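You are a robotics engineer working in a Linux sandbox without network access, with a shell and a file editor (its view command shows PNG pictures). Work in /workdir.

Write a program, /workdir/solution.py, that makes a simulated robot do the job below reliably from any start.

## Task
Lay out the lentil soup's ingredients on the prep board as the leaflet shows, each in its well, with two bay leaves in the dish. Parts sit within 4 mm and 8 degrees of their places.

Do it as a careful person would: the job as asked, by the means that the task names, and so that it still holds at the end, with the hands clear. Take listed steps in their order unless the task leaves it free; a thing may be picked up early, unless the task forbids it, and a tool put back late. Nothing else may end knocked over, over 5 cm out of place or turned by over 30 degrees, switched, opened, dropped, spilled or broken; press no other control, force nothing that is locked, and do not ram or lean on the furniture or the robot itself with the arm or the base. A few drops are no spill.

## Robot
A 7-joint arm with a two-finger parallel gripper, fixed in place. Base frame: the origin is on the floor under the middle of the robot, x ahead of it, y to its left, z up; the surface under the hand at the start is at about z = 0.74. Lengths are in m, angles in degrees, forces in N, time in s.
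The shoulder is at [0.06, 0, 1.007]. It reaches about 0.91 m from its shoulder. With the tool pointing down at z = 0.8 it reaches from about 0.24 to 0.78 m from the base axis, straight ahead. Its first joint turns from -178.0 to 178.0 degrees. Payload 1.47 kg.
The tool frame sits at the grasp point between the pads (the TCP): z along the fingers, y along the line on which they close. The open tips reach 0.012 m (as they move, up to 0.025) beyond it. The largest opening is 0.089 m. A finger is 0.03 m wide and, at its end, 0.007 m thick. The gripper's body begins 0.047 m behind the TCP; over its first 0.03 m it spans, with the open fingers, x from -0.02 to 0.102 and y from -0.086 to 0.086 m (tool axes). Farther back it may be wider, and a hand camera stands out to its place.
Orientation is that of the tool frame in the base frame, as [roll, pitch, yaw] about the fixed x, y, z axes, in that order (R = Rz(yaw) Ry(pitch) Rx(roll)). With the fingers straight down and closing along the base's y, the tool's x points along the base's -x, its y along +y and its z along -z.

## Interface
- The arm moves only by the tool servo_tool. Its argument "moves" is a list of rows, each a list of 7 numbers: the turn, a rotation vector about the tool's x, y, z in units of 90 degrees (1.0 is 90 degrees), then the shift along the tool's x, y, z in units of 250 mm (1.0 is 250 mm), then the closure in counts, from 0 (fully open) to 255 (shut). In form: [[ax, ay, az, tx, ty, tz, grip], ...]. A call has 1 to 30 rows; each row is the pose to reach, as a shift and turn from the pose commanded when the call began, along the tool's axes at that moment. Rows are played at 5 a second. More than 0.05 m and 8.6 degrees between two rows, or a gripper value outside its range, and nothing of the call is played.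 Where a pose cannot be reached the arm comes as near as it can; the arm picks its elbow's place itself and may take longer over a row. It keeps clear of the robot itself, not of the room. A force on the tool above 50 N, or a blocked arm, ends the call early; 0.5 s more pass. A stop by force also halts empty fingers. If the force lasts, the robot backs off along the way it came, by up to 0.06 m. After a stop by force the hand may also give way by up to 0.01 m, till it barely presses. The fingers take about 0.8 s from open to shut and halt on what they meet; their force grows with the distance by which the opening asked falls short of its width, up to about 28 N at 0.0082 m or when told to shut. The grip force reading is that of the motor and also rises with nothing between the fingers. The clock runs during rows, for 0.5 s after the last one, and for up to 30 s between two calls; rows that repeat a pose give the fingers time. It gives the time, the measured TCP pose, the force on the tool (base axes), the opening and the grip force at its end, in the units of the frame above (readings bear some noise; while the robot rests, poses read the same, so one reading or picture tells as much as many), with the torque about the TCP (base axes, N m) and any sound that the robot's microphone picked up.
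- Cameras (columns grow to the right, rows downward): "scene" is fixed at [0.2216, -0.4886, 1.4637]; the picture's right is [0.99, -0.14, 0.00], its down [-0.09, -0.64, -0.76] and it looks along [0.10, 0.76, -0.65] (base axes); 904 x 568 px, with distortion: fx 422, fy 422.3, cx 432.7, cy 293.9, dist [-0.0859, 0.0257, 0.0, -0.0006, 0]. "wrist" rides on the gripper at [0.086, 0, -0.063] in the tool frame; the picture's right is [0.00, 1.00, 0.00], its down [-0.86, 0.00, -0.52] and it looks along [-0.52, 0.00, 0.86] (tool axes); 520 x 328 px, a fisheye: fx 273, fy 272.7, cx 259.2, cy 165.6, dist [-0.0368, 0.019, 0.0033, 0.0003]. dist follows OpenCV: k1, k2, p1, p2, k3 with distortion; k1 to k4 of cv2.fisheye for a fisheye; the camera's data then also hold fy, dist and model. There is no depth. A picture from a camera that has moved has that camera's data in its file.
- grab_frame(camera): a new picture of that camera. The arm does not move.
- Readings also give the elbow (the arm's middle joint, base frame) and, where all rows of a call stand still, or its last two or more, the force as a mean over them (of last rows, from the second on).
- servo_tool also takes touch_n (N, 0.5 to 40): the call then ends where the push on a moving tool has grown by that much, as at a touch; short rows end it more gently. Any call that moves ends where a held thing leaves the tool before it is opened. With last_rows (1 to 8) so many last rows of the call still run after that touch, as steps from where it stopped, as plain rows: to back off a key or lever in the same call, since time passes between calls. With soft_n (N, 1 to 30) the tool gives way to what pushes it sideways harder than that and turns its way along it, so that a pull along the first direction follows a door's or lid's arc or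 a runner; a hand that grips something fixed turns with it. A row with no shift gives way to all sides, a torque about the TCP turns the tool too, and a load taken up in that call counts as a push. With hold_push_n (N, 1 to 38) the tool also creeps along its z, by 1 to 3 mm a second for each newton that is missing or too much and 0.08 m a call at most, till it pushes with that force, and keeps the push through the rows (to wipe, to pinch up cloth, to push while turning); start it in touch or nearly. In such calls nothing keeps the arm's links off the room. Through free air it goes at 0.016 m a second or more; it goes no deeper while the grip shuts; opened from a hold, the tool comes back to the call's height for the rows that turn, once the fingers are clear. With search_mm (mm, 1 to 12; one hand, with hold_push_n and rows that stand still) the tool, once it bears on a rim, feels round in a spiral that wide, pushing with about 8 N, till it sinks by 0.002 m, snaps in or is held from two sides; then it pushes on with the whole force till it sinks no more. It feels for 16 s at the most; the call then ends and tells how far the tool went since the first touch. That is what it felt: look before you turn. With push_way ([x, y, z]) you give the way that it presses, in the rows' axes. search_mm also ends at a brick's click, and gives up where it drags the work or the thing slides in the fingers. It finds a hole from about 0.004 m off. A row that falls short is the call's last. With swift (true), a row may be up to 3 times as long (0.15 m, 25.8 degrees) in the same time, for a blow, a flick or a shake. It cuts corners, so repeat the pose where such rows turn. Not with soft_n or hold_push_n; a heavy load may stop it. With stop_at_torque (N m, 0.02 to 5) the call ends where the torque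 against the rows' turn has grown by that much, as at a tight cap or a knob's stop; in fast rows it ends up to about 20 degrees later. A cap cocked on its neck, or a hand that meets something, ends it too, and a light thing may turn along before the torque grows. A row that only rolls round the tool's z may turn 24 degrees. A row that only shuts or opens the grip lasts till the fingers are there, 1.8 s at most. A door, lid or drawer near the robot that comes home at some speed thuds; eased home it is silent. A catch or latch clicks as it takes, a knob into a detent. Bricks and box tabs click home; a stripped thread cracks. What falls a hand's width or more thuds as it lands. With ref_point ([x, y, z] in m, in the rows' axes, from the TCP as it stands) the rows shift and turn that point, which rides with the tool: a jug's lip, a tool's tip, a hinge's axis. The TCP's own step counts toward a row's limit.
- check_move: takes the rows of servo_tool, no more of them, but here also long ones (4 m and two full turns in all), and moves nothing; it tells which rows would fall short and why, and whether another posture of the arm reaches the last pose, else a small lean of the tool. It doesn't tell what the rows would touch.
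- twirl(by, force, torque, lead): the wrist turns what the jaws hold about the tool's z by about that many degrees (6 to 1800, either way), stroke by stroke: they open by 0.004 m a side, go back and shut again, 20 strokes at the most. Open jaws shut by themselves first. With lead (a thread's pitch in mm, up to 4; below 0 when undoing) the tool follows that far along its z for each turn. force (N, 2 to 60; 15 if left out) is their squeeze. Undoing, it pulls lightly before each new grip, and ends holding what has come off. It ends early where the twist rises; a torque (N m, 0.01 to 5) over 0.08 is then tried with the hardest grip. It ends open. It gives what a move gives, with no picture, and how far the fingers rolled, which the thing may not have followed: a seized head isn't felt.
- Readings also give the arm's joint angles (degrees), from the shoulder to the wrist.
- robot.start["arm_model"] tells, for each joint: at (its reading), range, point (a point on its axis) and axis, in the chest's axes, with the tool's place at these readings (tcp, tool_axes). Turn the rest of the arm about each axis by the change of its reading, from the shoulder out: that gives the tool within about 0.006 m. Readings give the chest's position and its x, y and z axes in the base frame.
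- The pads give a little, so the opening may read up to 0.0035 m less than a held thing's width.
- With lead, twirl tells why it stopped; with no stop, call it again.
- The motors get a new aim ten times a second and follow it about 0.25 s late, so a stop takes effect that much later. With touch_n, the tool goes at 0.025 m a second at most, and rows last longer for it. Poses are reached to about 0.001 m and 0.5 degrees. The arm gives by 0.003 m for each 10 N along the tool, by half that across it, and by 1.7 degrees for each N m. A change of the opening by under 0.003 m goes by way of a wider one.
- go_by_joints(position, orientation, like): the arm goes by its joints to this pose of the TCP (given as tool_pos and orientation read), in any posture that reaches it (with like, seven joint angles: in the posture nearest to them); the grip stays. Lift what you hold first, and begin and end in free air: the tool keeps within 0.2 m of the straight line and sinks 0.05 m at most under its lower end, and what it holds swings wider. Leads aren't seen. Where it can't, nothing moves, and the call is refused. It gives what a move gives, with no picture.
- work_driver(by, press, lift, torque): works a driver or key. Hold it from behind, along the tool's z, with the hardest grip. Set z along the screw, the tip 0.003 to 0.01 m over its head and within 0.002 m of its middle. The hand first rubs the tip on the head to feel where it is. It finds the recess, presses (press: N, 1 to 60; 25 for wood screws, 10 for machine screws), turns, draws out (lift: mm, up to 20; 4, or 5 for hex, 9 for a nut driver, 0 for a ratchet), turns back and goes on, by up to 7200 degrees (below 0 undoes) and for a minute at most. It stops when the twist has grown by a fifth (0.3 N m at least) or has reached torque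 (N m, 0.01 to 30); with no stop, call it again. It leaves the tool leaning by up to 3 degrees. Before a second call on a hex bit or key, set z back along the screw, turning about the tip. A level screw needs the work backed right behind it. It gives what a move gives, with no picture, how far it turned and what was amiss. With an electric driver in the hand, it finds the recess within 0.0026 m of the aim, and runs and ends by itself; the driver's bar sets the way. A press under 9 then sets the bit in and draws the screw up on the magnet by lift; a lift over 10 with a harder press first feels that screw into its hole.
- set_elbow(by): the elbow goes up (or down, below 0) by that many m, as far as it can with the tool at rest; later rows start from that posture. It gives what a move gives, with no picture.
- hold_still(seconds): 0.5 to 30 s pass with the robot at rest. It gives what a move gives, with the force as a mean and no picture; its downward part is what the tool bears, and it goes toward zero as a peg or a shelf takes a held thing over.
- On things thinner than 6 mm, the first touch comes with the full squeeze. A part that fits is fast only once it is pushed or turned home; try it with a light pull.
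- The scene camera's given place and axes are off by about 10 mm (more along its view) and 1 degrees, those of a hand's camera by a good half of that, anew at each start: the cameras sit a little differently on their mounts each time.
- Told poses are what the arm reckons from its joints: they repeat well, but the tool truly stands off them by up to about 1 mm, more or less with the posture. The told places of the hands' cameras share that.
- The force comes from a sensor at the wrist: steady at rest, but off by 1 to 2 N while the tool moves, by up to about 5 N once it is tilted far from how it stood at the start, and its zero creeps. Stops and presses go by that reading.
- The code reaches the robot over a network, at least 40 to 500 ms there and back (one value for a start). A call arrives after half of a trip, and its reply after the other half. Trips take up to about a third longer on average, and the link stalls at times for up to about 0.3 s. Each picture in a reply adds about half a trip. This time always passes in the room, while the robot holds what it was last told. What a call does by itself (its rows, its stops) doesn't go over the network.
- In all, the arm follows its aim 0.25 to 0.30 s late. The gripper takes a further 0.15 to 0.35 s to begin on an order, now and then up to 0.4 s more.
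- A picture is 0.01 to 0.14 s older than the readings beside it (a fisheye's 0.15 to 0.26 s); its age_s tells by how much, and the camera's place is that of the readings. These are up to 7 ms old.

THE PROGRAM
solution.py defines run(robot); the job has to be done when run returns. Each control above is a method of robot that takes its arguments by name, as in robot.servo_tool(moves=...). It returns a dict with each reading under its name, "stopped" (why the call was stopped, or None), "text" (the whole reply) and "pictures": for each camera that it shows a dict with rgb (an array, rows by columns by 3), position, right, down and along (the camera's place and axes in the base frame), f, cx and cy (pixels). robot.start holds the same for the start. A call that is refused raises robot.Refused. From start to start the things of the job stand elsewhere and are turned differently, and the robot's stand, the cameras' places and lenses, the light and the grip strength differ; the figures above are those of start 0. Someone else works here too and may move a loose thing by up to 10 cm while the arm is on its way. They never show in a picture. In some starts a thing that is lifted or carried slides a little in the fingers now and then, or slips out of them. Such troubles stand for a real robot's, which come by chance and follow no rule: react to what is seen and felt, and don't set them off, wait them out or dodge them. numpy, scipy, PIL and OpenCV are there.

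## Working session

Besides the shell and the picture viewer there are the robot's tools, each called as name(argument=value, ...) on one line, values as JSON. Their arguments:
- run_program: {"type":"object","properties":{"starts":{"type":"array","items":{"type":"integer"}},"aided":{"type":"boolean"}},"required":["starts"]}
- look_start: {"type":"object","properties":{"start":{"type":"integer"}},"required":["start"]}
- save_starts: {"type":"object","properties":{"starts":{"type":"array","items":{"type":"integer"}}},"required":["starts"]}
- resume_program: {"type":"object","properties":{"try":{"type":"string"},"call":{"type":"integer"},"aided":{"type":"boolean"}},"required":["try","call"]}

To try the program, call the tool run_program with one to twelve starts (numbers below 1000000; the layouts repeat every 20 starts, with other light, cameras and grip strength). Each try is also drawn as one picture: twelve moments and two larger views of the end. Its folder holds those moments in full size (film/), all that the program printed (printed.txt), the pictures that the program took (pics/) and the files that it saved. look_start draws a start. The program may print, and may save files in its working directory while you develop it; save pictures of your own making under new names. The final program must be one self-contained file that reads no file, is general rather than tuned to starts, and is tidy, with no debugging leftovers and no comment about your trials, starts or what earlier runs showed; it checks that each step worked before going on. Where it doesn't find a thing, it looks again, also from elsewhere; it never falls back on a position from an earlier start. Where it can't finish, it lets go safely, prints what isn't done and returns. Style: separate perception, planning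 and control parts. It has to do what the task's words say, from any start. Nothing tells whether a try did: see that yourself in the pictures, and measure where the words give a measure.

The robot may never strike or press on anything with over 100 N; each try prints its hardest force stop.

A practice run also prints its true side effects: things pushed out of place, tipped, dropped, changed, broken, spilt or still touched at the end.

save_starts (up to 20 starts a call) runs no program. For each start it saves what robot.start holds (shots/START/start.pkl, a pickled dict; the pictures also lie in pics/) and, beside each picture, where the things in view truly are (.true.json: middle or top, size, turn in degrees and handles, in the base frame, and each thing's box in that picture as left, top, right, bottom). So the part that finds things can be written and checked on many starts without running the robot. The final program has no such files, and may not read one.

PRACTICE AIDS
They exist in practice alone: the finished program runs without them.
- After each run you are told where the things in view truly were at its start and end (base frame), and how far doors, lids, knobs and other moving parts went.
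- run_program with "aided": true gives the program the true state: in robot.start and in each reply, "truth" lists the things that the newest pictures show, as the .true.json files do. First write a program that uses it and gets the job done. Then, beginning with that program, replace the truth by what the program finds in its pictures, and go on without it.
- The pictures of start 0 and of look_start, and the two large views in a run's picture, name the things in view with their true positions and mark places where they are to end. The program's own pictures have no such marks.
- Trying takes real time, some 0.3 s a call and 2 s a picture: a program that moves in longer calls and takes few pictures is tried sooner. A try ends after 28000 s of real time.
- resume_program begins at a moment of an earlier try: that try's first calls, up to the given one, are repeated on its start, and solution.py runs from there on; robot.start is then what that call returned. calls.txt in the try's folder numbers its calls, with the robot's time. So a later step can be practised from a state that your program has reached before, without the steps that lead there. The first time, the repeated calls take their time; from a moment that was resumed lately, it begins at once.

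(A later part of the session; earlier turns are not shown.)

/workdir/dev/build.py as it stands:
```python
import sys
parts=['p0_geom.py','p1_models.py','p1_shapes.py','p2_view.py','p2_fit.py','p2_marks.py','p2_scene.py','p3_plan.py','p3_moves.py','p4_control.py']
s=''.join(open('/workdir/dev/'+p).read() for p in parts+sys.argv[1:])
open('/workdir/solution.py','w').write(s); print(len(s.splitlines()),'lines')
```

```bash
cd /workdir/dev && cat p4_control.py
```

```text
# =============================================================================
# Control: the arm, and the job.
# =============================================================================

class Trouble(Exception):
    """A step didn't go as planned."""


class DeadEnd(Trouble):
    """A trouble that is unlikely to go away with another attempt."""


# What the hand holds: the thing, its pose in the tool's frame, and the tool's pose where it was picked up.
Load = collections.namedtuple("Load", "thing grip pick")
LIGHT_GRIP, GRIP_STIFFNESS = 5.0, 28 / 0.0082


class Arm:
    """Moves the tool through poses of the base frame."""

    def __init__(self, robot):
        self.robot, self.reading, self.opening = robot, robot.start, FULL_OPENING

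    @property
    def tool(self):
        return tool_pose(self.reading)

    @property
    def width(self):
        return self.reading["gripper_width"]

    @property
    def is_holding(self):
        return self.width > 0.0008 and self.reading["grip_force"] > 1.5

    def play(self, tools, wider=0.0, **options):
        """Plays poses as rows, each with the fingers by so much wider; tells why that was stopped, if it was."""
        closures = np.clip(255 * (1 - (np.full(len(tools), self.opening) + wider) / FULL_OPENING), 0, 255)
        for first in range(0, len(tools), 30):
            steps = inverse(self.tool) @ np.array(tools[first:first + 30])
            rows = np.c_[turn_vector(steps[:, :3, :3]) / 90, steps[:, :3, 3] / 0.25, closures[first:first + 30]]
            try:
                self.reading = self.robot.servo_tool(moves=rows.tolist(), **options)
            except self.robot.Refused as refusal:
                raise Trouble(f"a move was refused: {refusal}") from refusal
            if self.reading["stopped"]:
                return self.reading["stopped"]
        return None

    def rows(self, stations, step):
        """Poses through these stations, a step apart at most, and two more that let the arm settle."""
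        tools = [self.tool]
        for station in stations:
            tools += list(path_steps(tools[-1], station, min(step, 0.02), 3.5))
        kept = [tools[0]]
        for tool, following in zip(tools[1:], tools[2:] + [None]):
            if following is None or np.any(np.greater(gap(kept[-1], following), (step + 1e-4, 7.1))):
                kept.append(tool)
        return kept[1:] + kept[-1:] * 2

    def go(self, *stations, step=0.04, **options):
        stopped = self.play(self.rows(stations, step), **options)
        if stopped or np.any(np.greater(gap(self.tool, stations[-1]), (0.008, 3))):
            raise Trouble(stopped or "the arm fell short")

    def go_exactly(self, tool):
        for _ in range(3):
            if np.any(np.greater(gap(self.tool, tool), (0.0007, 0.5))):
                self.go(tool, step=0.01)
        if np.any(np.greater(gap(self.tool, tool), (0.003, 2))):
            raise Trouble("the arm doesn't get to its pose")

    def feel(self, tool, force, step):
        """Goes to a pose, or as far as the first touch; tells how far short it ends."""
        stopped = self.play(self.rows([tool], step), touch_n=force)
        if stopped and "left the tool" in stopped:
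            raise Trouble(stopped)
        return gap(self.tool, tool)[0]

    def grip(self, opening):
        self.opening = opening
        if self.play([self.tool]):
            self.reading = self.robot.hold_still(seconds=0.5)

    def close_slowly(self, opening, tool):
        """Narrows the opening row by row, on the way to a pose."""
        count = max(int((self.opening - opening) / 0.0031), 1)
        wider, self.opening = np.linspace(self.opening - opening, 0, count + 1)[1:], opening
        self.play([*blend(self.tool, tool, np.arange(1, count + 3) / (count + 2)), tool], np.r_[wider, 0, 0, 0])

    def squeeze(self, opening):
        """Grips; where that turns out too light, once more and as much tighter as is missing."""
        self.grip(opening)
        missing = LIGHT_GRIP - self.reading["grip_force"]
        if missing > 1.5 and opening > 0:
            self.grip(opening + 0.010)
            self.grip(opening - missing / GRIP_STIFFNESS)

    def swing(self, tool, joints):
        """Goes to a pose by the joints, into the posture nearest to the given one."""
        orientation = Rotation.from_matrix(tool[:3, :3]).as_euler("xyz", degrees=True)
        try:
            self.reading = self.robot.go_by_joints(position=tool[:3, 3].tolist(), orientation=orientation.tolist(),
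                                                   like=joints.tolist())
        except self.robot.Refused:
            pass
        self.go(tool)

    def picture(self, camera):
        return self.robot.grab_frame(camera=camera)["pictures"][camera]


ATTEMPTS = 8
GOOD_ENOUGH = (0.0028, 5.5, 4.0)  # distance, turn and tilt
# The points of the board's frame that the hand looks down on when it searches, round after round.
SURVEY = (((0.31, 0), (-0.32, 0)), ((0, 0),), ((-0.28, -0.12), (0.28, -0.12)), ((0.40, 0.08), (-0.40, 0.08)))


class Job:
    """Finds the kit, and lays its parts out one after the other."""

    def __init__(self, robot):
        self.arm, self.scene, self.reach = Arm(robot), Scene(), Reach(robot.start)
        self.planner, self.load, self.calibrated = Planner(self.scene, self.reach), None, False

    # Looking

    def look(self):
        view = View(self.arm.picture("wrist"), self.scene.camera)
        view.mask_hand(self.arm.tool, self.arm.width)
        if self.calibrated:
            self.scene.track_board(view)
        return view

    def travel(self, tool, opening):
        stations = self.planner.route(self.arm.tool, tool, max(self.arm.opening, opening))
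        self.arm.opening = opening
        self.arm.go(*stations)

    def untangle(self):
        """Where the shoulder has wound itself up, takes the arm back to its plain posture, high over the board."""
        if abs(self.arm.reading["joint angles"][2]) > 70:
            point = apply(self.scene.board, (0, -0.08, 0.25))
            tool = pose(point, hand_rotation(bearing(point)))
            with contextlib.suppress(Trouble):
                self.travel(tool, FULL_OPENING)
            if self.arm.tool[2, 3] > point[2] - 0.04:
                self.arm.swing(tool, self.reach.posture(tool))

    def look_at(self, point, distance, **wishes):
        self.untangle()
        tool = self.planner.viewpoint(point, distance, self.arm.tool, **wishes)
        if tool is None:
            raise Trouble("there is no place to look from")
        self.travel(tool, FULL_OPENING)
        return self.look()

    def look_down(self, x, y=0.0):
        """A picture from above a point of the board's frame."""
        spins = bearing(self.scene.board[:3, 1]) + np.array([0, 180])
        return self.look_at(apply(self.scene.board, (x, y, 0)), 0.26, spins=spins, leans=[CAMERA_SLANT])

    def look_round(self, thing):
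        """Pictures of a thing from two sides."""
        first = self.look_at(thing.middle, 0.17, without=thing)
        return [first, self.look_at(thing.middle, 0.17, away_from=[first.eye - thing.middle], without=thing)]

    def find_board(self):
        """Finds the board in the fixed camera's picture, then measures it with the hand's camera."""
        for aside in (100, 0, 50):
            overview = View(self.arm.picture("scene"), Camera())
            for _, guess in board_candidates(overview, np.array([0.25, 0, BOARD_HEIGHT]), 1.0, 0.008, 3):
                tools = np.array([viewing_pose(guess[:3, 3], 0.28, bearing(guess[:3, 1]) + spin, CAMERA_SLANT)
                                  for spin in (0, 180)])
                strain = self.reach.strain(tools)
                if np.isfinite(strain.min()):
                    self.arm.swing(tools[strain.argmin()], self.reach.posture(tools[strain.argmin()]))
                    view = self.look()
                    self.calibrated = self.scene.spot_board(view, guess) and self.measure_board(view)
                    if self.calibrated:
                        return
            tool = pose(yaw=aside) @ pose([0.4, 0, 1.05], hand_rotation(0))
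            self.arm.swing(tool, self.reach.posture(tool))
        raise Trouble("the prep board isn't found")

    def measure_board(self, view):
        middle = self.scene.board[:3, 3]
        return self.scene.calibrate([view] + [self.look_at(middle, 0.24, spins=bearing(middle) + spin + np.array([-15, 0, 15]))
                                              for spin in (70, -70)])

    def survey(self):
        """Looks over the slate for all things, and closer for those that aren't plain to see."""
        views = [self.look_down(*spot) for spot in SURVEY[0]]
        for thing in self.scene.things:
            fits = [] if thing.in_rack else self.scene.search(thing, views)
            if fits and fits[0].quality > SURE:
                self.scene.adopt(thing, fits[0].place, views, 180)
        for thing in self.scene.things:
            if thing.place is None:
                with contextlib.suppress(Trouble):
                    self.find_leaves() if thing.in_rack else self.find(thing)

    def find_leaves(self):
        """Finds the leaves that stand in the rack; gives the pictures that show them."""
        rack, leaves = self.scene.rack, [thing for thing in self.scene.parts if thing.in_rack]
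        for leaf in leaves:
            leaf.place = None
        for _ in range(2):
            if rack.place is not None:
                spins = bearing(rack.place[:3, 0]) + np.arange(-45, 46, 15)
                faces = [self.look_at(rack.middle + EZ * 0.025, 0.17, spins=spins + side) for side in (0, 180)]
                if self.scene.examine(rack, faces):
                    for leaf in leaves:
                        self.scene.search_rack(leaf, faces)
                    return faces
            self.find(rack)
        return []

    def find(self, thing):
        """Finds a thing, near its last place or else anywhere; gives the pictures that show it."""
        views = self.find_leaves() if thing.in_rack else []
        if thing.place is not None:
            views = views or self.look_round(thing)
            if thing.in_rack or self.scene.examine(thing, views):
                return views
        for spots in ((), *SURVEY):
            thing.place, views = None, [self.look_down(*spot) for spot in spots] or views
            for place, quality in self.scene.search(thing, views)[:2]:
                if quality > FAINT:
                    thing.place = place
                    close = self.look_round(thing)
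                    if self.scene.examine(thing, close, SURE):
                        return close
        thing.place = None
        raise DeadEnd("it isn't found")

    # Handling

    def plan(self, thing):
        for room in APPROACH_ROOMS:
            move = self.planner.move(thing, self.arm.tool, room)
            if move:
                return move
        raise DeadEnd("there is no way to hold it")

    def approach(self, thing):
        """Brings the hand over a thing, sees that all round it is as thought, and gives the move to make."""
        self.untangle()
        move = self.plan(thing)
        for wary in (True, False, False):
            self.travel(self.planner.hover(thing, move), move.opening)
            view, before = self.look(), thing.place
            if not (thing.in_rack or self.scene.follow(thing, view)) or gap(before, thing.place)[0] > 0.004:
                raise Trouble("it isn't where it was")
            gone = self.scene.gone(view, thing) if wary else []
            if thing.in_rack and self.scene.rack in gone:
                raise Trouble("the rack isn't where it was")
            for other in gone:
                with contextlib.suppress(Trouble):
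                    self.find(other)
            move = self.plan(thing)
            if not gone and gap(move.pick, self.arm.tool)[1] < 15 and move.opening == self.arm.opening:
                break
        else:
            self.travel(self.planner.hover(thing, move), move.opening)
        return move

    def take(self, thing, move):
        """Goes down to a thing and grips it."""
        self.arm.go_exactly(self.planner.hover(thing, move))
        if self.arm.feel(move.pick, 6, 0.005) > 0.002:
            raise Trouble("something is in the way")
        self.arm.go_exactly(move.pick)
        if thing.in_rack:  # rising fingers stand a leaning leaf up without jamming it in its slot
            self.arm.go(shifted(move.pick, -EZ * 0.005), step=0.005)
            self.arm.close_slowly(0.006, move.pick)
        elif thing.kind == "leaf":
            self.arm.feel(shifted(move.pick, -EZ * 0.005), 1.5, 0.0007)
        elif self.scene.in_hand(thing, self.look(), self.arm.tool, move.grip).quality < LIKELY:
            raise Trouble("it isn't between the fingers")
        self.arm.squeeze(move.hold.squeeze * MM)
        if not self.arm.is_holding or abs(self.arm.width / MM - move.hold.width) > 5.5:
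            raise Trouble("the grip is wrong")
        self.load = Load(thing, move.grip, move.pick)

    def carry(self, tool, extra=0.0):
        """Lifts the load and takes it to a pose, slowly enough to stop at a touch."""
        *stations, end = self.planner.route(self.arm.tool, tool, self.arm.width, self.load)
        self.arm.go(shifted(stations[0], EZ * extra), step=0.008)
        self.arm.go(*[shifted(station, EZ * extra) for station in stations], end, step=0.02, touch_n=4)

    def aim(self, move):
        """The tool's pose that sets the load on its target, from a picture that shows both."""
        thing, view = self.load.thing, self.look()
        if not self.arm.is_holding:
            raise Trouble("it has slipped out")
        if thing.kind != "leaf":
            grip, quality = self.scene.in_hand(thing, view, self.arm.tool, self.load.grip)
            if quality < LIKELY:
                raise Trouble("it isn't seen in the hand")
            self.load = self.load._replace(grip=grip)
        return self.scene.board_in([view]) @ move.target @ pose(rotation=turn(EX * -thing.roll)) @ inverse(self.load.grip)

    def set_down(self, move):
        """Carries the load to its target, lowers it till it touches, and lets go."""
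        thing = self.load.thing
        lift, press = (EZ * 0.035, 0.0) if thing.kind == "leaf" else (EZ * (WELL_DEPTH + 0.014), 0.002)
        self.carry(shifted(self.scene.board @ move.target @ inverse(move.grip), lift))
        for offset in (0, 0, *(ring(4) * 1.2 * MM)):
            drop = shifted(self.aim(move), offset)
            self.arm.go(shifted(drop, lift), step=0.01)
            self.arm.go_exactly(shifted(drop, EZ * (WELL_DEPTH + 0.004)))
            if any(self.arm.feel(shifted(drop, -EZ * press), 3, 0.0015) < press + 0.006 for _ in range(2)):
                thing.place, thing.roll = self.scene.board @ (thing.goal if thing.kind == "leaf" else move.target), 0.0
                return self.release(min(move.hold.room * MM, move.opening - move.hold.width * MM))
            self.arm.go(shifted(drop, lift), step=0.01)
        raise Trouble("it doesn't go into its place")

    def slide(self, leaf):
        """Draws a leaf over the floor of the dish to its place, under the shut fingertips."""
        start, end = self.planner.stroke(leaf)
        self.travel(shifted(start, EZ * 0.04), 0.0)
        self.arm.feel(shifted(start, EZ * 0.008), 3, 0.004)
        self.arm.feel(shifted(start, -EZ * 0.004), 1.5, 0.0007)
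        pressed = shifted(self.arm.tool, -EZ * 0.0018)
        self.arm.play(self.arm.rows([pressed, end @ inverse(start) @ pressed], 0.001))
        leaf.place = self.scene.board @ leaf.goal
        self.arm.play(self.arm.rows([shifted(self.arm.tool, EZ * 0.008)], 0.002))
        self.arm.go(shifted(self.arm.tool, EZ * 0.05))

    def release(self, room):
        """Opens the fingers by so much, and draws them off what is between them."""
        self.load = None
        self.arm.grip(min(self.arm.width + room, FULL_OPENING))
        self.arm.go(shifted(self.arm.tool, way_out(self.arm.tool) * 0.025), step=0.005)
        self.arm.go(shifted(self.arm.tool, EZ * 0.04))

    def let_go(self):
        """After trouble: puts back what the hand still holds, and withdraws."""
        room = 0.010
        if self.load:
            thing, grip, pick = self.load
            with contextlib.suppress(Trouble):
                if self.arm.is_holding:
                    self.carry(shifted(pick, EZ * 0.045), extra=0.035)
                    self.arm.feel(shifted(pick, -EZ * 0.002), 3, 0.003)
            with contextlib.suppress(Trouble):
                if self.arm.is_holding and gap(self.arm.tool, pick)[0] > 0.044:
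                    self.arm.feel(shifted(self.arm.tool, -EZ * 0.15), 3, 0.003)
            room = max(room, hold_of(thing).width * MM + APPROACH_ROOMS[0] - self.arm.width)
            thing.place, thing.roll = self.scene.settled(thing, self.arm.tool @ grip), 0.0
        with contextlib.suppress(Trouble):
            self.release(room)

    def sits(self, thing, views):
        """Whether these pictures show a thing in its place."""
        board = self.scene.board_in(views)
        if thing.kind == "sausage" and self.scene.misfit(thing, board)[0] < GOOD_ENOUGH[0]:
            spins = bearing(board[:3, 1]) + np.arange(-30, 31, 15)
            self.scene.measure_roll(thing, [self.look_at(thing.middle, 0.19, spins=spins + side, leans=[-24], without=thing)
                                            for side in (0, 180)])
        return np.all(np.less(self.scene.misfit(thing, board), GOOD_ENOUGH)) and not thing.roll

    def bring(self, thing):
        """Moves a thing toward its place."""
        in_dish = thing.kind == "leaf" and np.linalg.norm(thing.middle - (self.scene.board @ self.scene.dish.goal)[:3, 3]) < 0.03
        if in_dish:
            return self.slide(thing)
        move = self.approach(thing)
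        self.take(thing, move)
        self.set_down(move)

    def lay_out(self, thing):
        """Brings one thing to its place; gives what is amiss if that fails."""
        amiss, dead_ends = None, 0
        doubt = thing.place is None or thing.in_rack or self.scene.misfit(thing, self.scene.board)[0] < 0.02
        for attempt in range(ATTEMPTS + 1):
            try:
                if doubt and self.sits(thing, self.find(thing)):
                    return None
                amiss, doubt = "it doesn't sit right", True
                if attempt < ATTEMPTS:
                    self.bring(thing)
            except DeadEnd as trouble:
                amiss, doubt, dead_ends = str(trouble), True, dead_ends + 1
                if dead_ends > 1:
                    break
            except Trouble as trouble:
                amiss, doubt = str(trouble), True
                self.let_go()
        return amiss

    def carry_out(self):
        """Does the job; gives what isn't done."""
        self.find_board()
        self.survey()
        faults = {thing: self.lay_out(thing) for thing in self.scene.parts}
        view = self.look_down(0)
        for thing in self.scene.parts:
            if faults[thing] or not self.scene.follow(thing, view) or self.scene.misfit(thing, self.scene.board)[0] > 0.004:
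                faults[thing] = self.lay_out(thing)
        self.look_down(0)
        return [f"{thing.name}: {fault}" for thing, fault in faults.items() if fault]


def run(robot):
    try:
        faults = Job(robot).carry_out()
    except Trouble as trouble:
        faults = [str(trouble)]
    print("Not done: " + "; ".join(faults) if faults else "All parts are in their places.")
```

```bash
cd /workdir/dev && python3 build.py && cp /workdir/solution.py /workdir/dev/clean_v1.py
```

```text
1751 lines
```

run_program(starts=[200,201,202,203,204,205,206,207,208,209])

```text
start 200: the program ran to its end; ended at 801 s after 331 calls; force stops 0; side effects: none; picture: runs/025_start200/film.png
truly, at the start (base frame, m): prep board middle [0.528, 0.222, 0.762], turned -45.0 degrees; sausage link middle [0.199, 0.452, 0.766], turned 41.0 degrees; squash quarter middle [0.415, 0.491, 0.772], turned -37.0 degrees; baby potato middle [0.219, 0.374, 0.772], turned 25.0 degrees; baby potato middle [0.293, 0.334, 0.772], turned 60.0 degrees; pearl onion middle [0.323, 0.568, 0.778], turned -25.0 degrees; salad tomato middle [0.323, 0.434, 0.774], turned -45.0 degrees; lentil jar middle [0.786, 0.119, 0.795], turned -45.0 degrees; oregano tin middle [0.829, -0.036, 0.771], turned -45.0 degrees; cumin tin middle [0.712, 0.059, 0.771], turned -45.0 degrees; coriander tin middle [0.853, 0.059, 0.771], turned -45.0 degrees; herb dish middle [0.643, -0.034, 0.766], turned -45.0 degrees; fresh bay leaf middle [0.708, -0.121, 0.787], turned -50.0 degrees; fresh bay leaf middle [0.736, -0.15, 0.787], turned -50.0 degrees; slate board middle [0.528, 0.222, 0.759], turned -45.0 degrees
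truly, at the end (base frame, m): prep board middle [0.528, 0.222, 0.762], turned -45.0 degrees; sausage link middle [0.402, 0.236, 0.774], turned -46.0 degrees; squash quarter middle [0.489, 0.145, 0.78], turned -46.0 degrees; baby potato middle [0.539, 0.221, 0.78], turned -46.0 degrees; baby potato middle [0.595, 0.178, 0.78], turned -46.0 degrees; pearl onion middle [0.432, 0.317, 0.786], turned -25.0 degrees; salad tomato middle [0.484, 0.266, 0.782], turned -45.0 degrees; lentil jar middle [0.491, 0.375, 0.803], turned -45.0 degrees; oregano tin middle [0.55, 0.316, 0.779], turned -45.0 degrees; cumin tin middle [0.604, 0.262, 0.779], turned -45.0 degrees; coriander tin middle [0.657, 0.209, 0.779], turned -45.0 degrees; herb dish middle [0.568, 0.082, 0.774], turned -45.0 degrees; fresh bay leaf middle [0.576, 0.088, 0.766], turned -46.0 degrees; fresh bay leaf middle [0.56, 0.074, 0.766], turned -46.0 degrees; slate board middle [0.528, 0.222, 0.759], turned -45.0 degrees; recipe leaflet middle [0.76, 0.435, 0.873], turned -45.0 degrees
All parts are in their places.

start 201: the program ran to its end; ended at 779 s after 313 calls; force stops 0; side effects: none; picture: runs/025_start201/film.png
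truly, at the start (base frame, m): prep board middle [0.528, 0.222, 0.762], turned -45.0 degrees; sausage link middle [0.199, 0.452, 0.766], turned 41.0 degrees; squash quarter middle [0.415, 0.491, 0.772], turned -37.0 degrees; baby potato middle [0.219, 0.374, 0.772], turned 25.0 degrees; baby potato middle [0.293, 0.334, 0.772], turned 60.0 degrees; pearl onion middle [0.323, 0.568, 0.778], turned -25.0 degrees; salad tomato middle [0.323, 0.434, 0.774], turned -45.0 degrees; lentil jar middle [0.786, 0.119, 0.795], turned -45.0 degrees; oregano tin middle [0.829, -0.036, 0.771], turned -45.0 degrees; cumin tin middle [0.712, 0.059, 0.771], turned -45.0 degrees; coriander tin middle [0.853, 0.059, 0.771], turned -45.0 degrees; herb dish middle [0.643, -0.034, 0.766], turned -45.0 degrees; fresh bay leaf middle [0.708, -0.121, 0.787], turned -50.0 degrees; fresh bay leaf middle [0.736, -0.15, 0.787], turned -50.0 degrees; paprika tin middle [0.772, 0.013, 0.771], turned -45.0 degrees; slate board middle [0.528, 0.222, 0.759], turned -45.0 degrees
truly, at the end (base frame, m): prep board middle [0.528, 0.222, 0.762], turned -45.0 degrees; sausage link middle [0.401, 0.236, 0.774], turned -45.0 degrees; squash quarter middle [0.488, 0.145, 0.78], turned -46.0 degrees; baby potato middle [0.538, 0.221, 0.78], turned -46.0 degrees; baby potato middle [0.594, 0.179, 0.78], turned -48.0 degrees; pearl onion middle [0.433, 0.317, 0.786], turned -26.0 degrees; salad tomato middle [0.484, 0.265, 0.782], turned -45.0 degrees; lentil jar middle [0.491, 0.376, 0.803], turned -46.0 degrees; oregano tin middle [0.551, 0.315, 0.779], turned -45.0 degrees; cumin tin middle [0.604, 0.262, 0.779], turned -47.0 degrees; coriander tin middle [0.657, 0.209, 0.779], turned -46.0 degrees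; herb dish middle [0.568, 0.082, 0.774], turned -44.0 degrees; fresh bay leaf middle [0.575, 0.089, 0.766], turned -46.0 degrees; fresh bay leaf middle [0.561, 0.074, 0.766], turned -46.0 degrees; slate board middle [0.528, 0.222, 0.759], turned -45.0 degrees; recipe leaflet middle [0.72, 0.458, 0.873], turned -44.0 degrees
All parts are in their places.

start 202: the program ran to its end; ended at 801 s after 324 calls; force stops 0; side effects: none; picture: runs/025_start202/film.png
truly, at the start (base frame, m): prep board middle [0.539, 0.221, 0.762], turned -44.0 degrees; sausage link middle [0.207, 0.446, 0.766], turned 42.0 degrees; squash quarter middle [0.422, 0.488, 0.772], turned -36.0 degrees; baby potato middle [0.227, 0.368, 0.772], turned 26.0 degrees; baby potato middle [0.302, 0.329, 0.772], turned 61.0 degrees; pearl onion middle [0.329, 0.564, 0.778], turned -24.0 degrees; salad tomato middle [0.331, 0.43, 0.774], turned -44.0 degrees; lentil jar middle [0.799, 0.122, 0.795], turned -44.0 degrees; oregano tin middle [0.843, -0.033, 0.771], turned -44.0 degrees; cumin tin middle [0.725, 0.061, 0.771], turned -44.0 degrees; coriander tin middle [0.867, 0.063, 0.771], turned -44.0 degrees; herb dish middle [0.657, -0.034, 0.766], turned -44.0 degrees; fresh bay leaf middle [0.724, -0.12, 0.787], turned -49.0 degrees; fresh bay leaf middle [0.752, -0.148, 0.787], turned -49.0 degrees
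truly, at the end (base frame, m): prep board middle [0.539, 0.221, 0.762], turned -44.0 degrees; sausage link middle [0.412, 0.232, 0.774], turned -44.0 degrees; squash quarter middle [0.501, 0.142, 0.78], turned -44.0 degrees; baby potato middle [0.55, 0.22, 0.78], turned -45.0 degrees; baby potato middle [0.607, 0.178, 0.78], turned -46.0 degrees; pearl onion middle [0.441, 0.315, 0.786], turned -24.0 degrees; salad tomato middle [0.495, 0.264, 0.782], turned -45.0 degrees; lentil jar middle [0.499, 0.373, 0.803], turned -45.0 degrees; oregano tin middle [0.561, 0.314, 0.779], turned -43.0 degrees; cumin tin middle [0.614, 0.262, 0.779], turned -45.0 degrees; coriander tin middle [0.669, 0.21, 0.779], turned -44.0 degrees; herb dish middle [0.581, 0.082, 0.774], turned -44.0 degrees; fresh bay leaf middle [0.589, 0.088, 0.766], turned -44.0 degrees; fresh bay leaf middle [0.574, 0.073, 0.766], turned -45.0 degrees; slate board middle [0.539, 0.221, 0.759], turned -44.0 degrees; recipe leaflet middle [0.757, 0.436, 0.873], turned -45.0 degrees
All parts are in their places.

start 203: the program ran to its end; ended at 1344 s after 563 calls; force stops 0; side effects: none; picture: runs/025_start203/film.png
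truly, at the start (base frame, m): prep board middle [0.528, 0.222, 0.762], turned -45.0 degrees; sausage link middle [0.199, 0.452, 0.766], turned 41.0 degrees; squash quarter middle [0.415, 0.491, 0.772], turned -37.0 degrees; baby potato middle [0.218, 0.374, 0.772], turned 25.0 degrees; baby potato middle [0.293, 0.334, 0.772], turned 60.0 degrees; pearl onion middle [0.323, 0.568, 0.778], turned -25.0 degrees; salad tomato middle [0.323, 0.434, 0.774], turned -45.0 degrees; lentil jar middle [0.786, 0.119, 0.795], turned -45.0 degrees; oregano tin middle [0.829, -0.036, 0.771], turned -45.0 degrees; cumin tin middle [0.712, 0.059, 0.771], turned -45.0 degrees; coriander tin middle [0.853, 0.059, 0.771], turned -45.0 degrees; herb dish middle [0.643, -0.034, 0.766], turned -45.0 degrees; fresh bay leaf middle [0.708, -0.121, 0.787], turned -50.0 degrees; fresh bay leaf middle [0.736, -0.149, 0.787], turned -50.0 degrees
truly, at the end (base frame, m): prep board middle [0.528, 0.222, 0.762], turned -45.0 degrees; sausage link middle [0.402, 0.235, 0.774], turned -44.0 degrees; squash quarter middle [0.489, 0.146, 0.78], turned -44.0 degrees; baby potato middle [0.539, 0.222, 0.78], turned -48.0 degrees; baby potato middle [0.595, 0.178, 0.78], turned -47.0 degrees; pearl onion middle [0.432, 0.317, 0.786], turned -25.0 degrees; salad tomato middle [0.485, 0.266, 0.782], turned -45.0 degrees; lentil jar middle [0.491, 0.375, 0.803], turned -45.0 degrees; oregano tin middle [0.551, 0.316, 0.779], turned -45.0 degrees; cumin tin middle [0.605, 0.262, 0.779], turned -45.0 degrees; coriander tin middle [0.657, 0.209, 0.779], turned -45.0 degrees; herb dish middle [0.569, 0.083, 0.774], turned -45.0 degrees; fresh bay leaf middle [0.579, 0.088, 0.766], turned -44.0 degrees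; fresh bay leaf middle [0.558, 0.096, 0.766], turned -138.0 degrees; slate board middle [0.528, 0.222, 0.759], turned -45.0 degrees; recipe leaflet middle [0.706, 0.481, 0.873], turned -44.0 degrees
Not done: first leaf: it doesn't sit right; second leaf: it isn't found

start 204: the program ran to its end; ended at 905 s after 322 calls; force stops 0; side effects: none; picture: runs/025_start204/film.png
truly, at the start (base frame, m): prep board middle [0.528, 0.222, 0.762], turned -45.0 degrees; sausage link middle [0.199, 0.452, 0.766], turned 41.0 degrees; squash quarter middle [0.415, 0.491, 0.772], turned -37.0 degrees; baby potato middle [0.219, 0.374, 0.772], turned 25.0 degrees; baby potato middle [0.293, 0.334, 0.772], turned 60.0 degrees; pearl onion middle [0.323, 0.568, 0.778], turned -25.0 degrees; salad tomato middle [0.323, 0.434, 0.774], turned -45.0 degrees; lentil jar middle [0.786, 0.119, 0.795], turned -45.0 degrees; oregano tin middle [0.829, -0.036, 0.771], turned -45.0 degrees; cumin tin middle [0.712, 0.059, 0.771], turned -45.0 degrees; coriander tin middle [0.853, 0.059, 0.771], turned -45.0 degrees; herb dish middle [0.643, -0.034, 0.766], turned -45.0 degrees; fresh bay leaf middle [0.708, -0.121, 0.787], turned -50.0 degrees; fresh bay leaf middle [0.736, -0.15, 0.787], turned -50.0 degrees; slate board middle [0.528, 0.222, 0.759], turned -45.0 degrees; paprika tin middle [0.772, 0.013, 0.771], turned -45.0 degrees
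truly, at the end (base frame, m): prep board middle [0.528, 0.222, 0.762], turned -45.0 degrees; sausage link middle [0.402, 0.236, 0.774], turned -45.0 degrees; squash quarter middle [0.488, 0.145, 0.78], turned -45.0 degrees; baby potato middle [0.538, 0.221, 0.78], turned -44.0 degrees; baby potato middle [0.595, 0.179, 0.78], turned -46.0 degrees; pearl onion middle [0.433, 0.317, 0.786], turned -26.0 degrees; salad tomato middle [0.484, 0.266, 0.782], turned -45.0 degrees; lentil jar middle [0.491, 0.375, 0.803], turned -43.0 degrees; oregano tin middle [0.551, 0.315, 0.779], turned -45.0 degrees; cumin tin middle [0.605, 0.262, 0.779], turned -47.0 degrees; coriander tin middle [0.658, 0.209, 0.779], turned -46.0 degrees; herb dish middle [0.568, 0.082, 0.774], turned -44.0 degrees; fresh bay leaf middle [0.575, 0.09, 0.766], turned -45.0 degrees; fresh bay leaf middle [0.56, 0.072, 0.766], turned -47.0 degrees; slate board middle [0.528, 0.222, 0.759], turned -45.0 degrees; recipe leaflet middle [0.753, 0.425, 0.873], turned -46.0 degrees
All parts are in their places.

start 205: the program ran to its end; ended at 932 s after 353 calls; force stops 0; side effects: none; picture: runs/025_start205/film.png
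truly, at the start (base frame, m): prep board middle [0.532, 0.224, 0.762], turned -45.0 degrees; sausage link middle [0.204, 0.455, 0.766], turned 41.0 degrees; squash quarter middle [0.42, 0.493, 0.772], turned -37.0 degrees; baby potato middle [0.223, 0.377, 0.772], turned 25.0 degrees; baby potato middle [0.298, 0.337, 0.772], turned 60.0 degrees; pearl onion middle [0.328, 0.571, 0.778], turned -25.0 degrees; salad tomato middle [0.328, 0.437, 0.774], turned -45.0 degrees; lentil jar middle [0.79, 0.121, 0.795], turned -45.0 degrees; oregano tin middle [0.833, -0.034, 0.771], turned -45.0 degrees; cumin tin middle [0.716, 0.061, 0.771], turned -45.0 degrees; coriander tin middle [0.857, 0.061, 0.771], turned -45.0 degrees; herb dish middle [0.647, -0.032, 0.766], turned -45.0 degrees; fresh bay leaf middle [0.712, -0.119, 0.787], turned -50.0 degrees; fresh bay leaf middle [0.74, -0.147, 0.787], turned -50.0 degrees
truly, at the end (base frame, m): prep board middle [0.532, 0.224, 0.762], turned -45.0 degrees; sausage link middle [0.406, 0.239, 0.774], turned -45.0 degrees; squash quarter middle [0.493, 0.15, 0.78], turned -45.0 degrees; baby potato middle [0.542, 0.223, 0.78], turned -45.0 degrees; baby potato middle [0.599, 0.18, 0.78], turned -46.0 degrees; pearl onion middle [0.437, 0.32, 0.786], turned -25.0 degrees; salad tomato middle [0.489, 0.269, 0.782], turned -45.0 degrees; lentil jar middle [0.496, 0.379, 0.803], turned -45.0 degrees; oregano tin middle [0.556, 0.317, 0.779], turned -44.0 degrees; cumin tin middle [0.608, 0.265, 0.779], turned -47.0 degrees; coriander tin middle [0.661, 0.211, 0.779], turned -46.0 degrees; herb dish middle [0.572, 0.085, 0.774], turned -44.0 degrees; fresh bay leaf middle [0.579, 0.091, 0.766], turned -46.0 degrees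; fresh bay leaf middle [0.564, 0.077, 0.766], turned -46.0 degrees; slate board middle [0.532, 0.224, 0.759], turned -45.0 degrees; recipe leaflet middle [0.754, 0.437, 0.873], turned -43.0 degrees
All parts are in their places.

start 206: the program ran to its end; ended at 872 s after 334 calls; force stops 0; side effects: none; picture: runs/025_start206/film.png
truly, at the start (base frame, m): prep board middle [0.528, 0.222, 0.762], turned -45.0 degrees; sausage link middle [0.199, 0.452, 0.766], turned 41.0 degrees; squash quarter middle [0.415, 0.491, 0.772], turned -37.0 degrees; baby potato middle [0.219, 0.374, 0.772], turned 25.0 degrees; baby potato middle [0.293, 0.334, 0.772], turned 60.0 degrees; pearl onion middle [0.323, 0.568, 0.778], turned -25.0 degrees; salad tomato middle [0.323, 0.434, 0.774], turned -45.0 degrees; lentil jar middle [0.786, 0.119, 0.795], turned -45.0 degrees; oregano tin middle [0.829, -0.036, 0.771], turned -45.0 degrees; cumin tin middle [0.712, 0.059, 0.771], turned -45.0 degrees; coriander tin middle [0.853, 0.059, 0.771], turned -45.0 degrees; herb dish middle [0.643, -0.034, 0.766], turned -45.0 degrees; fresh bay leaf middle [0.708, -0.121, 0.787], turned -50.0 degrees; fresh bay leaf middle [0.736, -0.15, 0.787], turned -50.0 degrees
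truly, at the end (base frame, m): prep board middle [0.528, 0.222, 0.762], turned -45.0 degrees; sausage link middle [0.401, 0.236, 0.774], turned -45.0 degrees; squash quarter middle [0.488, 0.145, 0.78], turned -44.0 degrees; baby potato middle [0.538, 0.22, 0.78], turned -46.0 degrees; baby potato middle [0.594, 0.179, 0.78], turned -47.0 degrees; pearl onion middle [0.433, 0.317, 0.786], turned -25.0 degrees; salad tomato middle [0.485, 0.267, 0.782], turned -45.0 degrees; lentil jar middle [0.491, 0.376, 0.803], turned -43.0 degrees; oregano tin middle [0.551, 0.315, 0.779], turned -45.0 degrees; cumin tin middle [0.604, 0.262, 0.779], turned -47.0 degrees; coriander tin middle [0.657, 0.209, 0.779], turned -45.0 degrees; herb dish middle [0.568, 0.082, 0.774], turned -45.0 degrees; fresh bay leaf middle [0.576, 0.09, 0.766], turned -44.0 degrees; fresh bay leaf middle [0.559, 0.075, 0.766], turned -45.0 degrees; slate board middle [0.528, 0.222, 0.759], turned -45.0 degrees; recipe leaflet middle [0.789, 0.393, 0.873], turned -46.0 degrees
All parts are in their places.

start 207: the program ran to its end; ended at 849 s after 313 calls; force stops 0; side effects: none; picture: runs/025_start207/film.png
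truly, at the start (base frame, m): prep board middle [0.536, 0.229, 0.762], turned -45.0 degrees; sausage link middle [0.206, 0.456, 0.766], turned 41.0 degrees; squash quarter middle [0.421, 0.496, 0.772], turned -37.0 degrees; baby potato middle [0.226, 0.378, 0.772], turned 25.0 degrees; baby potato middle [0.3, 0.339, 0.772], turned 60.0 degrees; pearl onion middle [0.328, 0.573, 0.778], turned -25.0 degrees; salad tomato middle [0.33, 0.439, 0.774], turned -45.0 degrees; lentil jar middle [0.795, 0.128, 0.795], turned -45.0 degrees; oregano tin middle [0.839, -0.027, 0.771], turned -45.0 degrees; cumin tin middle [0.722, 0.067, 0.771], turned -45.0 degrees; coriander tin middle [0.863, 0.069, 0.771], turned -45.0 degrees; herb dish middle [0.653, -0.026, 0.766], turned -45.0 degrees; fresh bay leaf middle [0.719, -0.113, 0.787], turned -50.0 degrees; fresh bay leaf middle [0.748, -0.141, 0.787], turned -49.0 degrees
truly, at the end (base frame, m): prep board middle [0.537, 0.229, 0.762], turned -45.0 degrees; sausage link middle [0.409, 0.241, 0.774], turned -45.0 degrees; squash quarter middle [0.498, 0.151, 0.78], turned -45.0 degrees; baby potato middle [0.547, 0.229, 0.78], turned -46.0 degrees; baby potato middle [0.603, 0.185, 0.78], turned -47.0 degrees; pearl onion middle [0.44, 0.324, 0.786], turned -24.0 degrees; salad tomato middle [0.494, 0.272, 0.782], turned -44.0 degrees; lentil jar middle [0.498, 0.382, 0.803], turned -45.0 degrees; oregano tin middle [0.558, 0.322, 0.779], turned -44.0 degrees; cumin tin middle [0.612, 0.27, 0.779], turned -45.0 degrees; coriander tin middle [0.666, 0.217, 0.779], turned -46.0 degrees; herb dish middle [0.578, 0.09, 0.774], turned -45.0 degrees; fresh bay leaf middle [0.585, 0.097, 0.766], turned -46.0 degrees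; fresh bay leaf middle [0.57, 0.082, 0.766], turned -45.0 degrees; slate board middle [0.536, 0.229, 0.759], turned -45.0 degrees; recipe leaflet middle [0.746, 0.441, 0.873], turned -44.0 degrees
All parts are in their places.

start 208: the program ran to its end; ended at 791 s after 306 calls; force stops 0; side effects: none; picture: runs/025_start208/film.png
truly, at the start (base frame, m): prep board middle [0.528, 0.222, 0.762], turned -45.0 degrees; sausage link middle [0.199, 0.452, 0.766], turned 41.0 degrees; squash quarter middle [0.415, 0.491, 0.772], turned -37.0 degrees; baby potato middle [0.219, 0.374, 0.772], turned 25.0 degrees; baby potato middle [0.293, 0.334, 0.772], turned 60.0 degrees; pearl onion middle [0.323, 0.568, 0.778], turned -25.0 degrees; salad tomato middle [0.323, 0.434, 0.774], turned -45.0 degrees; lentil jar middle [0.786, 0.119, 0.795], turned -45.0 degrees; oregano tin middle [0.829, -0.036, 0.771], turned -45.0 degrees; cumin tin middle [0.712, 0.059, 0.771], turned -45.0 degrees; coriander tin middle [0.853, 0.059, 0.771], turned -45.0 degrees; herb dish middle [0.643, -0.034, 0.766], turned -45.0 degrees; fresh bay leaf middle [0.708, -0.121, 0.787], turned -50.0 degrees; fresh bay leaf middle [0.736, -0.15, 0.787], turned -50.0 degrees; paprika tin middle [0.772, 0.013, 0.771], turned -45.0 degrees
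truly, at the end (base frame, m): prep board middle [0.528, 0.222, 0.762], turned -45.0 degrees; sausage link middle [0.401, 0.235, 0.774], turned -45.0 degrees; squash quarter middle [0.489, 0.144, 0.78], turned -45.0 degrees; baby potato middle [0.538, 0.221, 0.78], turned -46.0 degrees; baby potato middle [0.595, 0.178, 0.78], turned -47.0 degrees; pearl onion middle [0.433, 0.318, 0.786], turned -25.0 degrees; salad tomato middle [0.485, 0.266, 0.782], turned -49.0 degrees; lentil jar middle [0.491, 0.376, 0.803], turned -44.0 degrees; oregano tin middle [0.551, 0.315, 0.779], turned -45.0 degrees; cumin tin middle [0.604, 0.261, 0.779], turned -46.0 degrees; coriander tin middle [0.657, 0.21, 0.779], turned -45.0 degrees; herb dish middle [0.568, 0.082, 0.774], turned -45.0 degrees; fresh bay leaf middle [0.576, 0.088, 0.766], turned -46.0 degrees; fresh bay leaf middle [0.561, 0.073, 0.766], turned -47.0 degrees; slate board middle [0.528, 0.222, 0.759], turned -45.0 degrees; recipe leaflet middle [0.759, 0.409, 0.873], turned -46.0 degrees
All parts are in their places.

start 209: the program ran to its end; ended at 922 s after 331 calls; force stops 0; side effects: none; picture: runs/025_start209/film.png
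truly, at the start (base frame, m): prep board middle [0.528, 0.222, 0.762], turned -45.0 degrees; sausage link middle [0.199, 0.452, 0.766], turned 41.0 degrees; squash quarter middle [0.415, 0.491, 0.772], turned -37.0 degrees; baby potato middle [0.218, 0.374, 0.772], turned 25.0 degrees; baby potato middle [0.293, 0.334, 0.772], turned 60.0 degrees; pearl onion middle [0.323, 0.568, 0.778], turned -25.0 degrees; salad tomato middle [0.323, 0.434, 0.774], turned -45.0 degrees; lentil jar middle [0.786, 0.119, 0.795], turned -45.0 degrees; oregano tin middle [0.829, -0.036, 0.771], turned -45.0 degrees; cumin tin middle [0.712, 0.059, 0.771], turned -45.0 degrees; coriander tin middle [0.853, 0.059, 0.771], turned -45.0 degrees; herb dish middle [0.643, -0.034, 0.766], turned -45.0 degrees; fresh bay leaf middle [0.708, -0.121, 0.787], turned -50.0 degrees; fresh bay leaf middle [0.736, -0.149, 0.787], turned -50.0 degrees; slate board middle [0.528, 0.222, 0.759], turned -45.0 degrees
truly, at the end (base frame, m): prep board middle [0.528, 0.222, 0.762], turned -45.0 degrees; sausage link middle [0.402, 0.235, 0.774], turned -45.0 degrees; squash quarter middle [0.487, 0.146, 0.78], turned -45.0 degrees; baby potato middle [0.538, 0.221, 0.78], turned -45.0 degrees; baby potato middle [0.595, 0.178, 0.78], turned -48.0 degrees; pearl onion middle [0.433, 0.317, 0.786], turned -26.0 degrees; salad tomato middle [0.484, 0.265, 0.782], turned -46.0 degrees; lentil jar middle [0.491, 0.375, 0.803], turned -43.0 degrees; oregano tin middle [0.552, 0.315, 0.779], turned -45.0 degrees; cumin tin middle [0.604, 0.262, 0.779], turned -45.0 degrees; coriander tin middle [0.656, 0.209, 0.779], turned -45.0 degrees; herb dish middle [0.568, 0.083, 0.774], turned -46.0 degrees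; fresh bay leaf middle [0.576, 0.09, 0.766], turned -45.0 degrees; fresh bay leaf middle [0.56, 0.074, 0.766], turned -48.0 degrees; slate board middle [0.528, 0.222, 0.759], turned -45.0 degrees; recipe leaflet middle [0.732, 0.451, 0.873], turned -43.0 degrees
All parts are in their places.
```

```bash
cd /workdir/runs/025_start203; ls; ls pics | wc -l; ls pics | tail -60 | tr '\n' ' '; grep -n -i -E "left the tool|thud|heard" calls.txt | head -20; wc -l calls.txt
```

```text
calls.txt
film
film.png
pics
printed.txt
solution.py
336
538_wrist.json 538_wrist.png 540_wrist.json 540_wrist.png 542_wrist.json 542_wrist.png 544_wrist.json 544_wrist.png 549_wrist.json 549_wrist.png 551_wrist.json 551_wrist.png 553_wrist.json 553_wrist.png 555_wrist.json 555_wrist.png 557_wrist.json 557_wrist.png 560_wrist.json 560_wrist.png 565_wrist.json 565_wrist.png 567_wrist.json 567_wrist.png 569_wrist.json 569_wrist.png 571_wrist.json 571_wrist.png 574_wrist.json 574_wrist.png 576_wrist.json 576_wrist.png 578_wrist.json 578_wrist.png 580_wrist.json 580_wrist.png 582_wrist.json 582_wrist.png 584_wrist.json 584_wrist.png 586_wrist.json 586_wrist.png 592_wrist.json 592_wrist.png 594_wrist.json 594_wrist.png 596_wrist.json 596_wrist.png 598_wrist.json 598_wrist.png 603_wrist.json 603_wrist.png 605_wrist.json 605_wrist.png 607_wrist.json 607_wrist.png 609_wrist.json 609_wrist.png 611_wrist.json 611_wrist.png 563 calls.txt
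```

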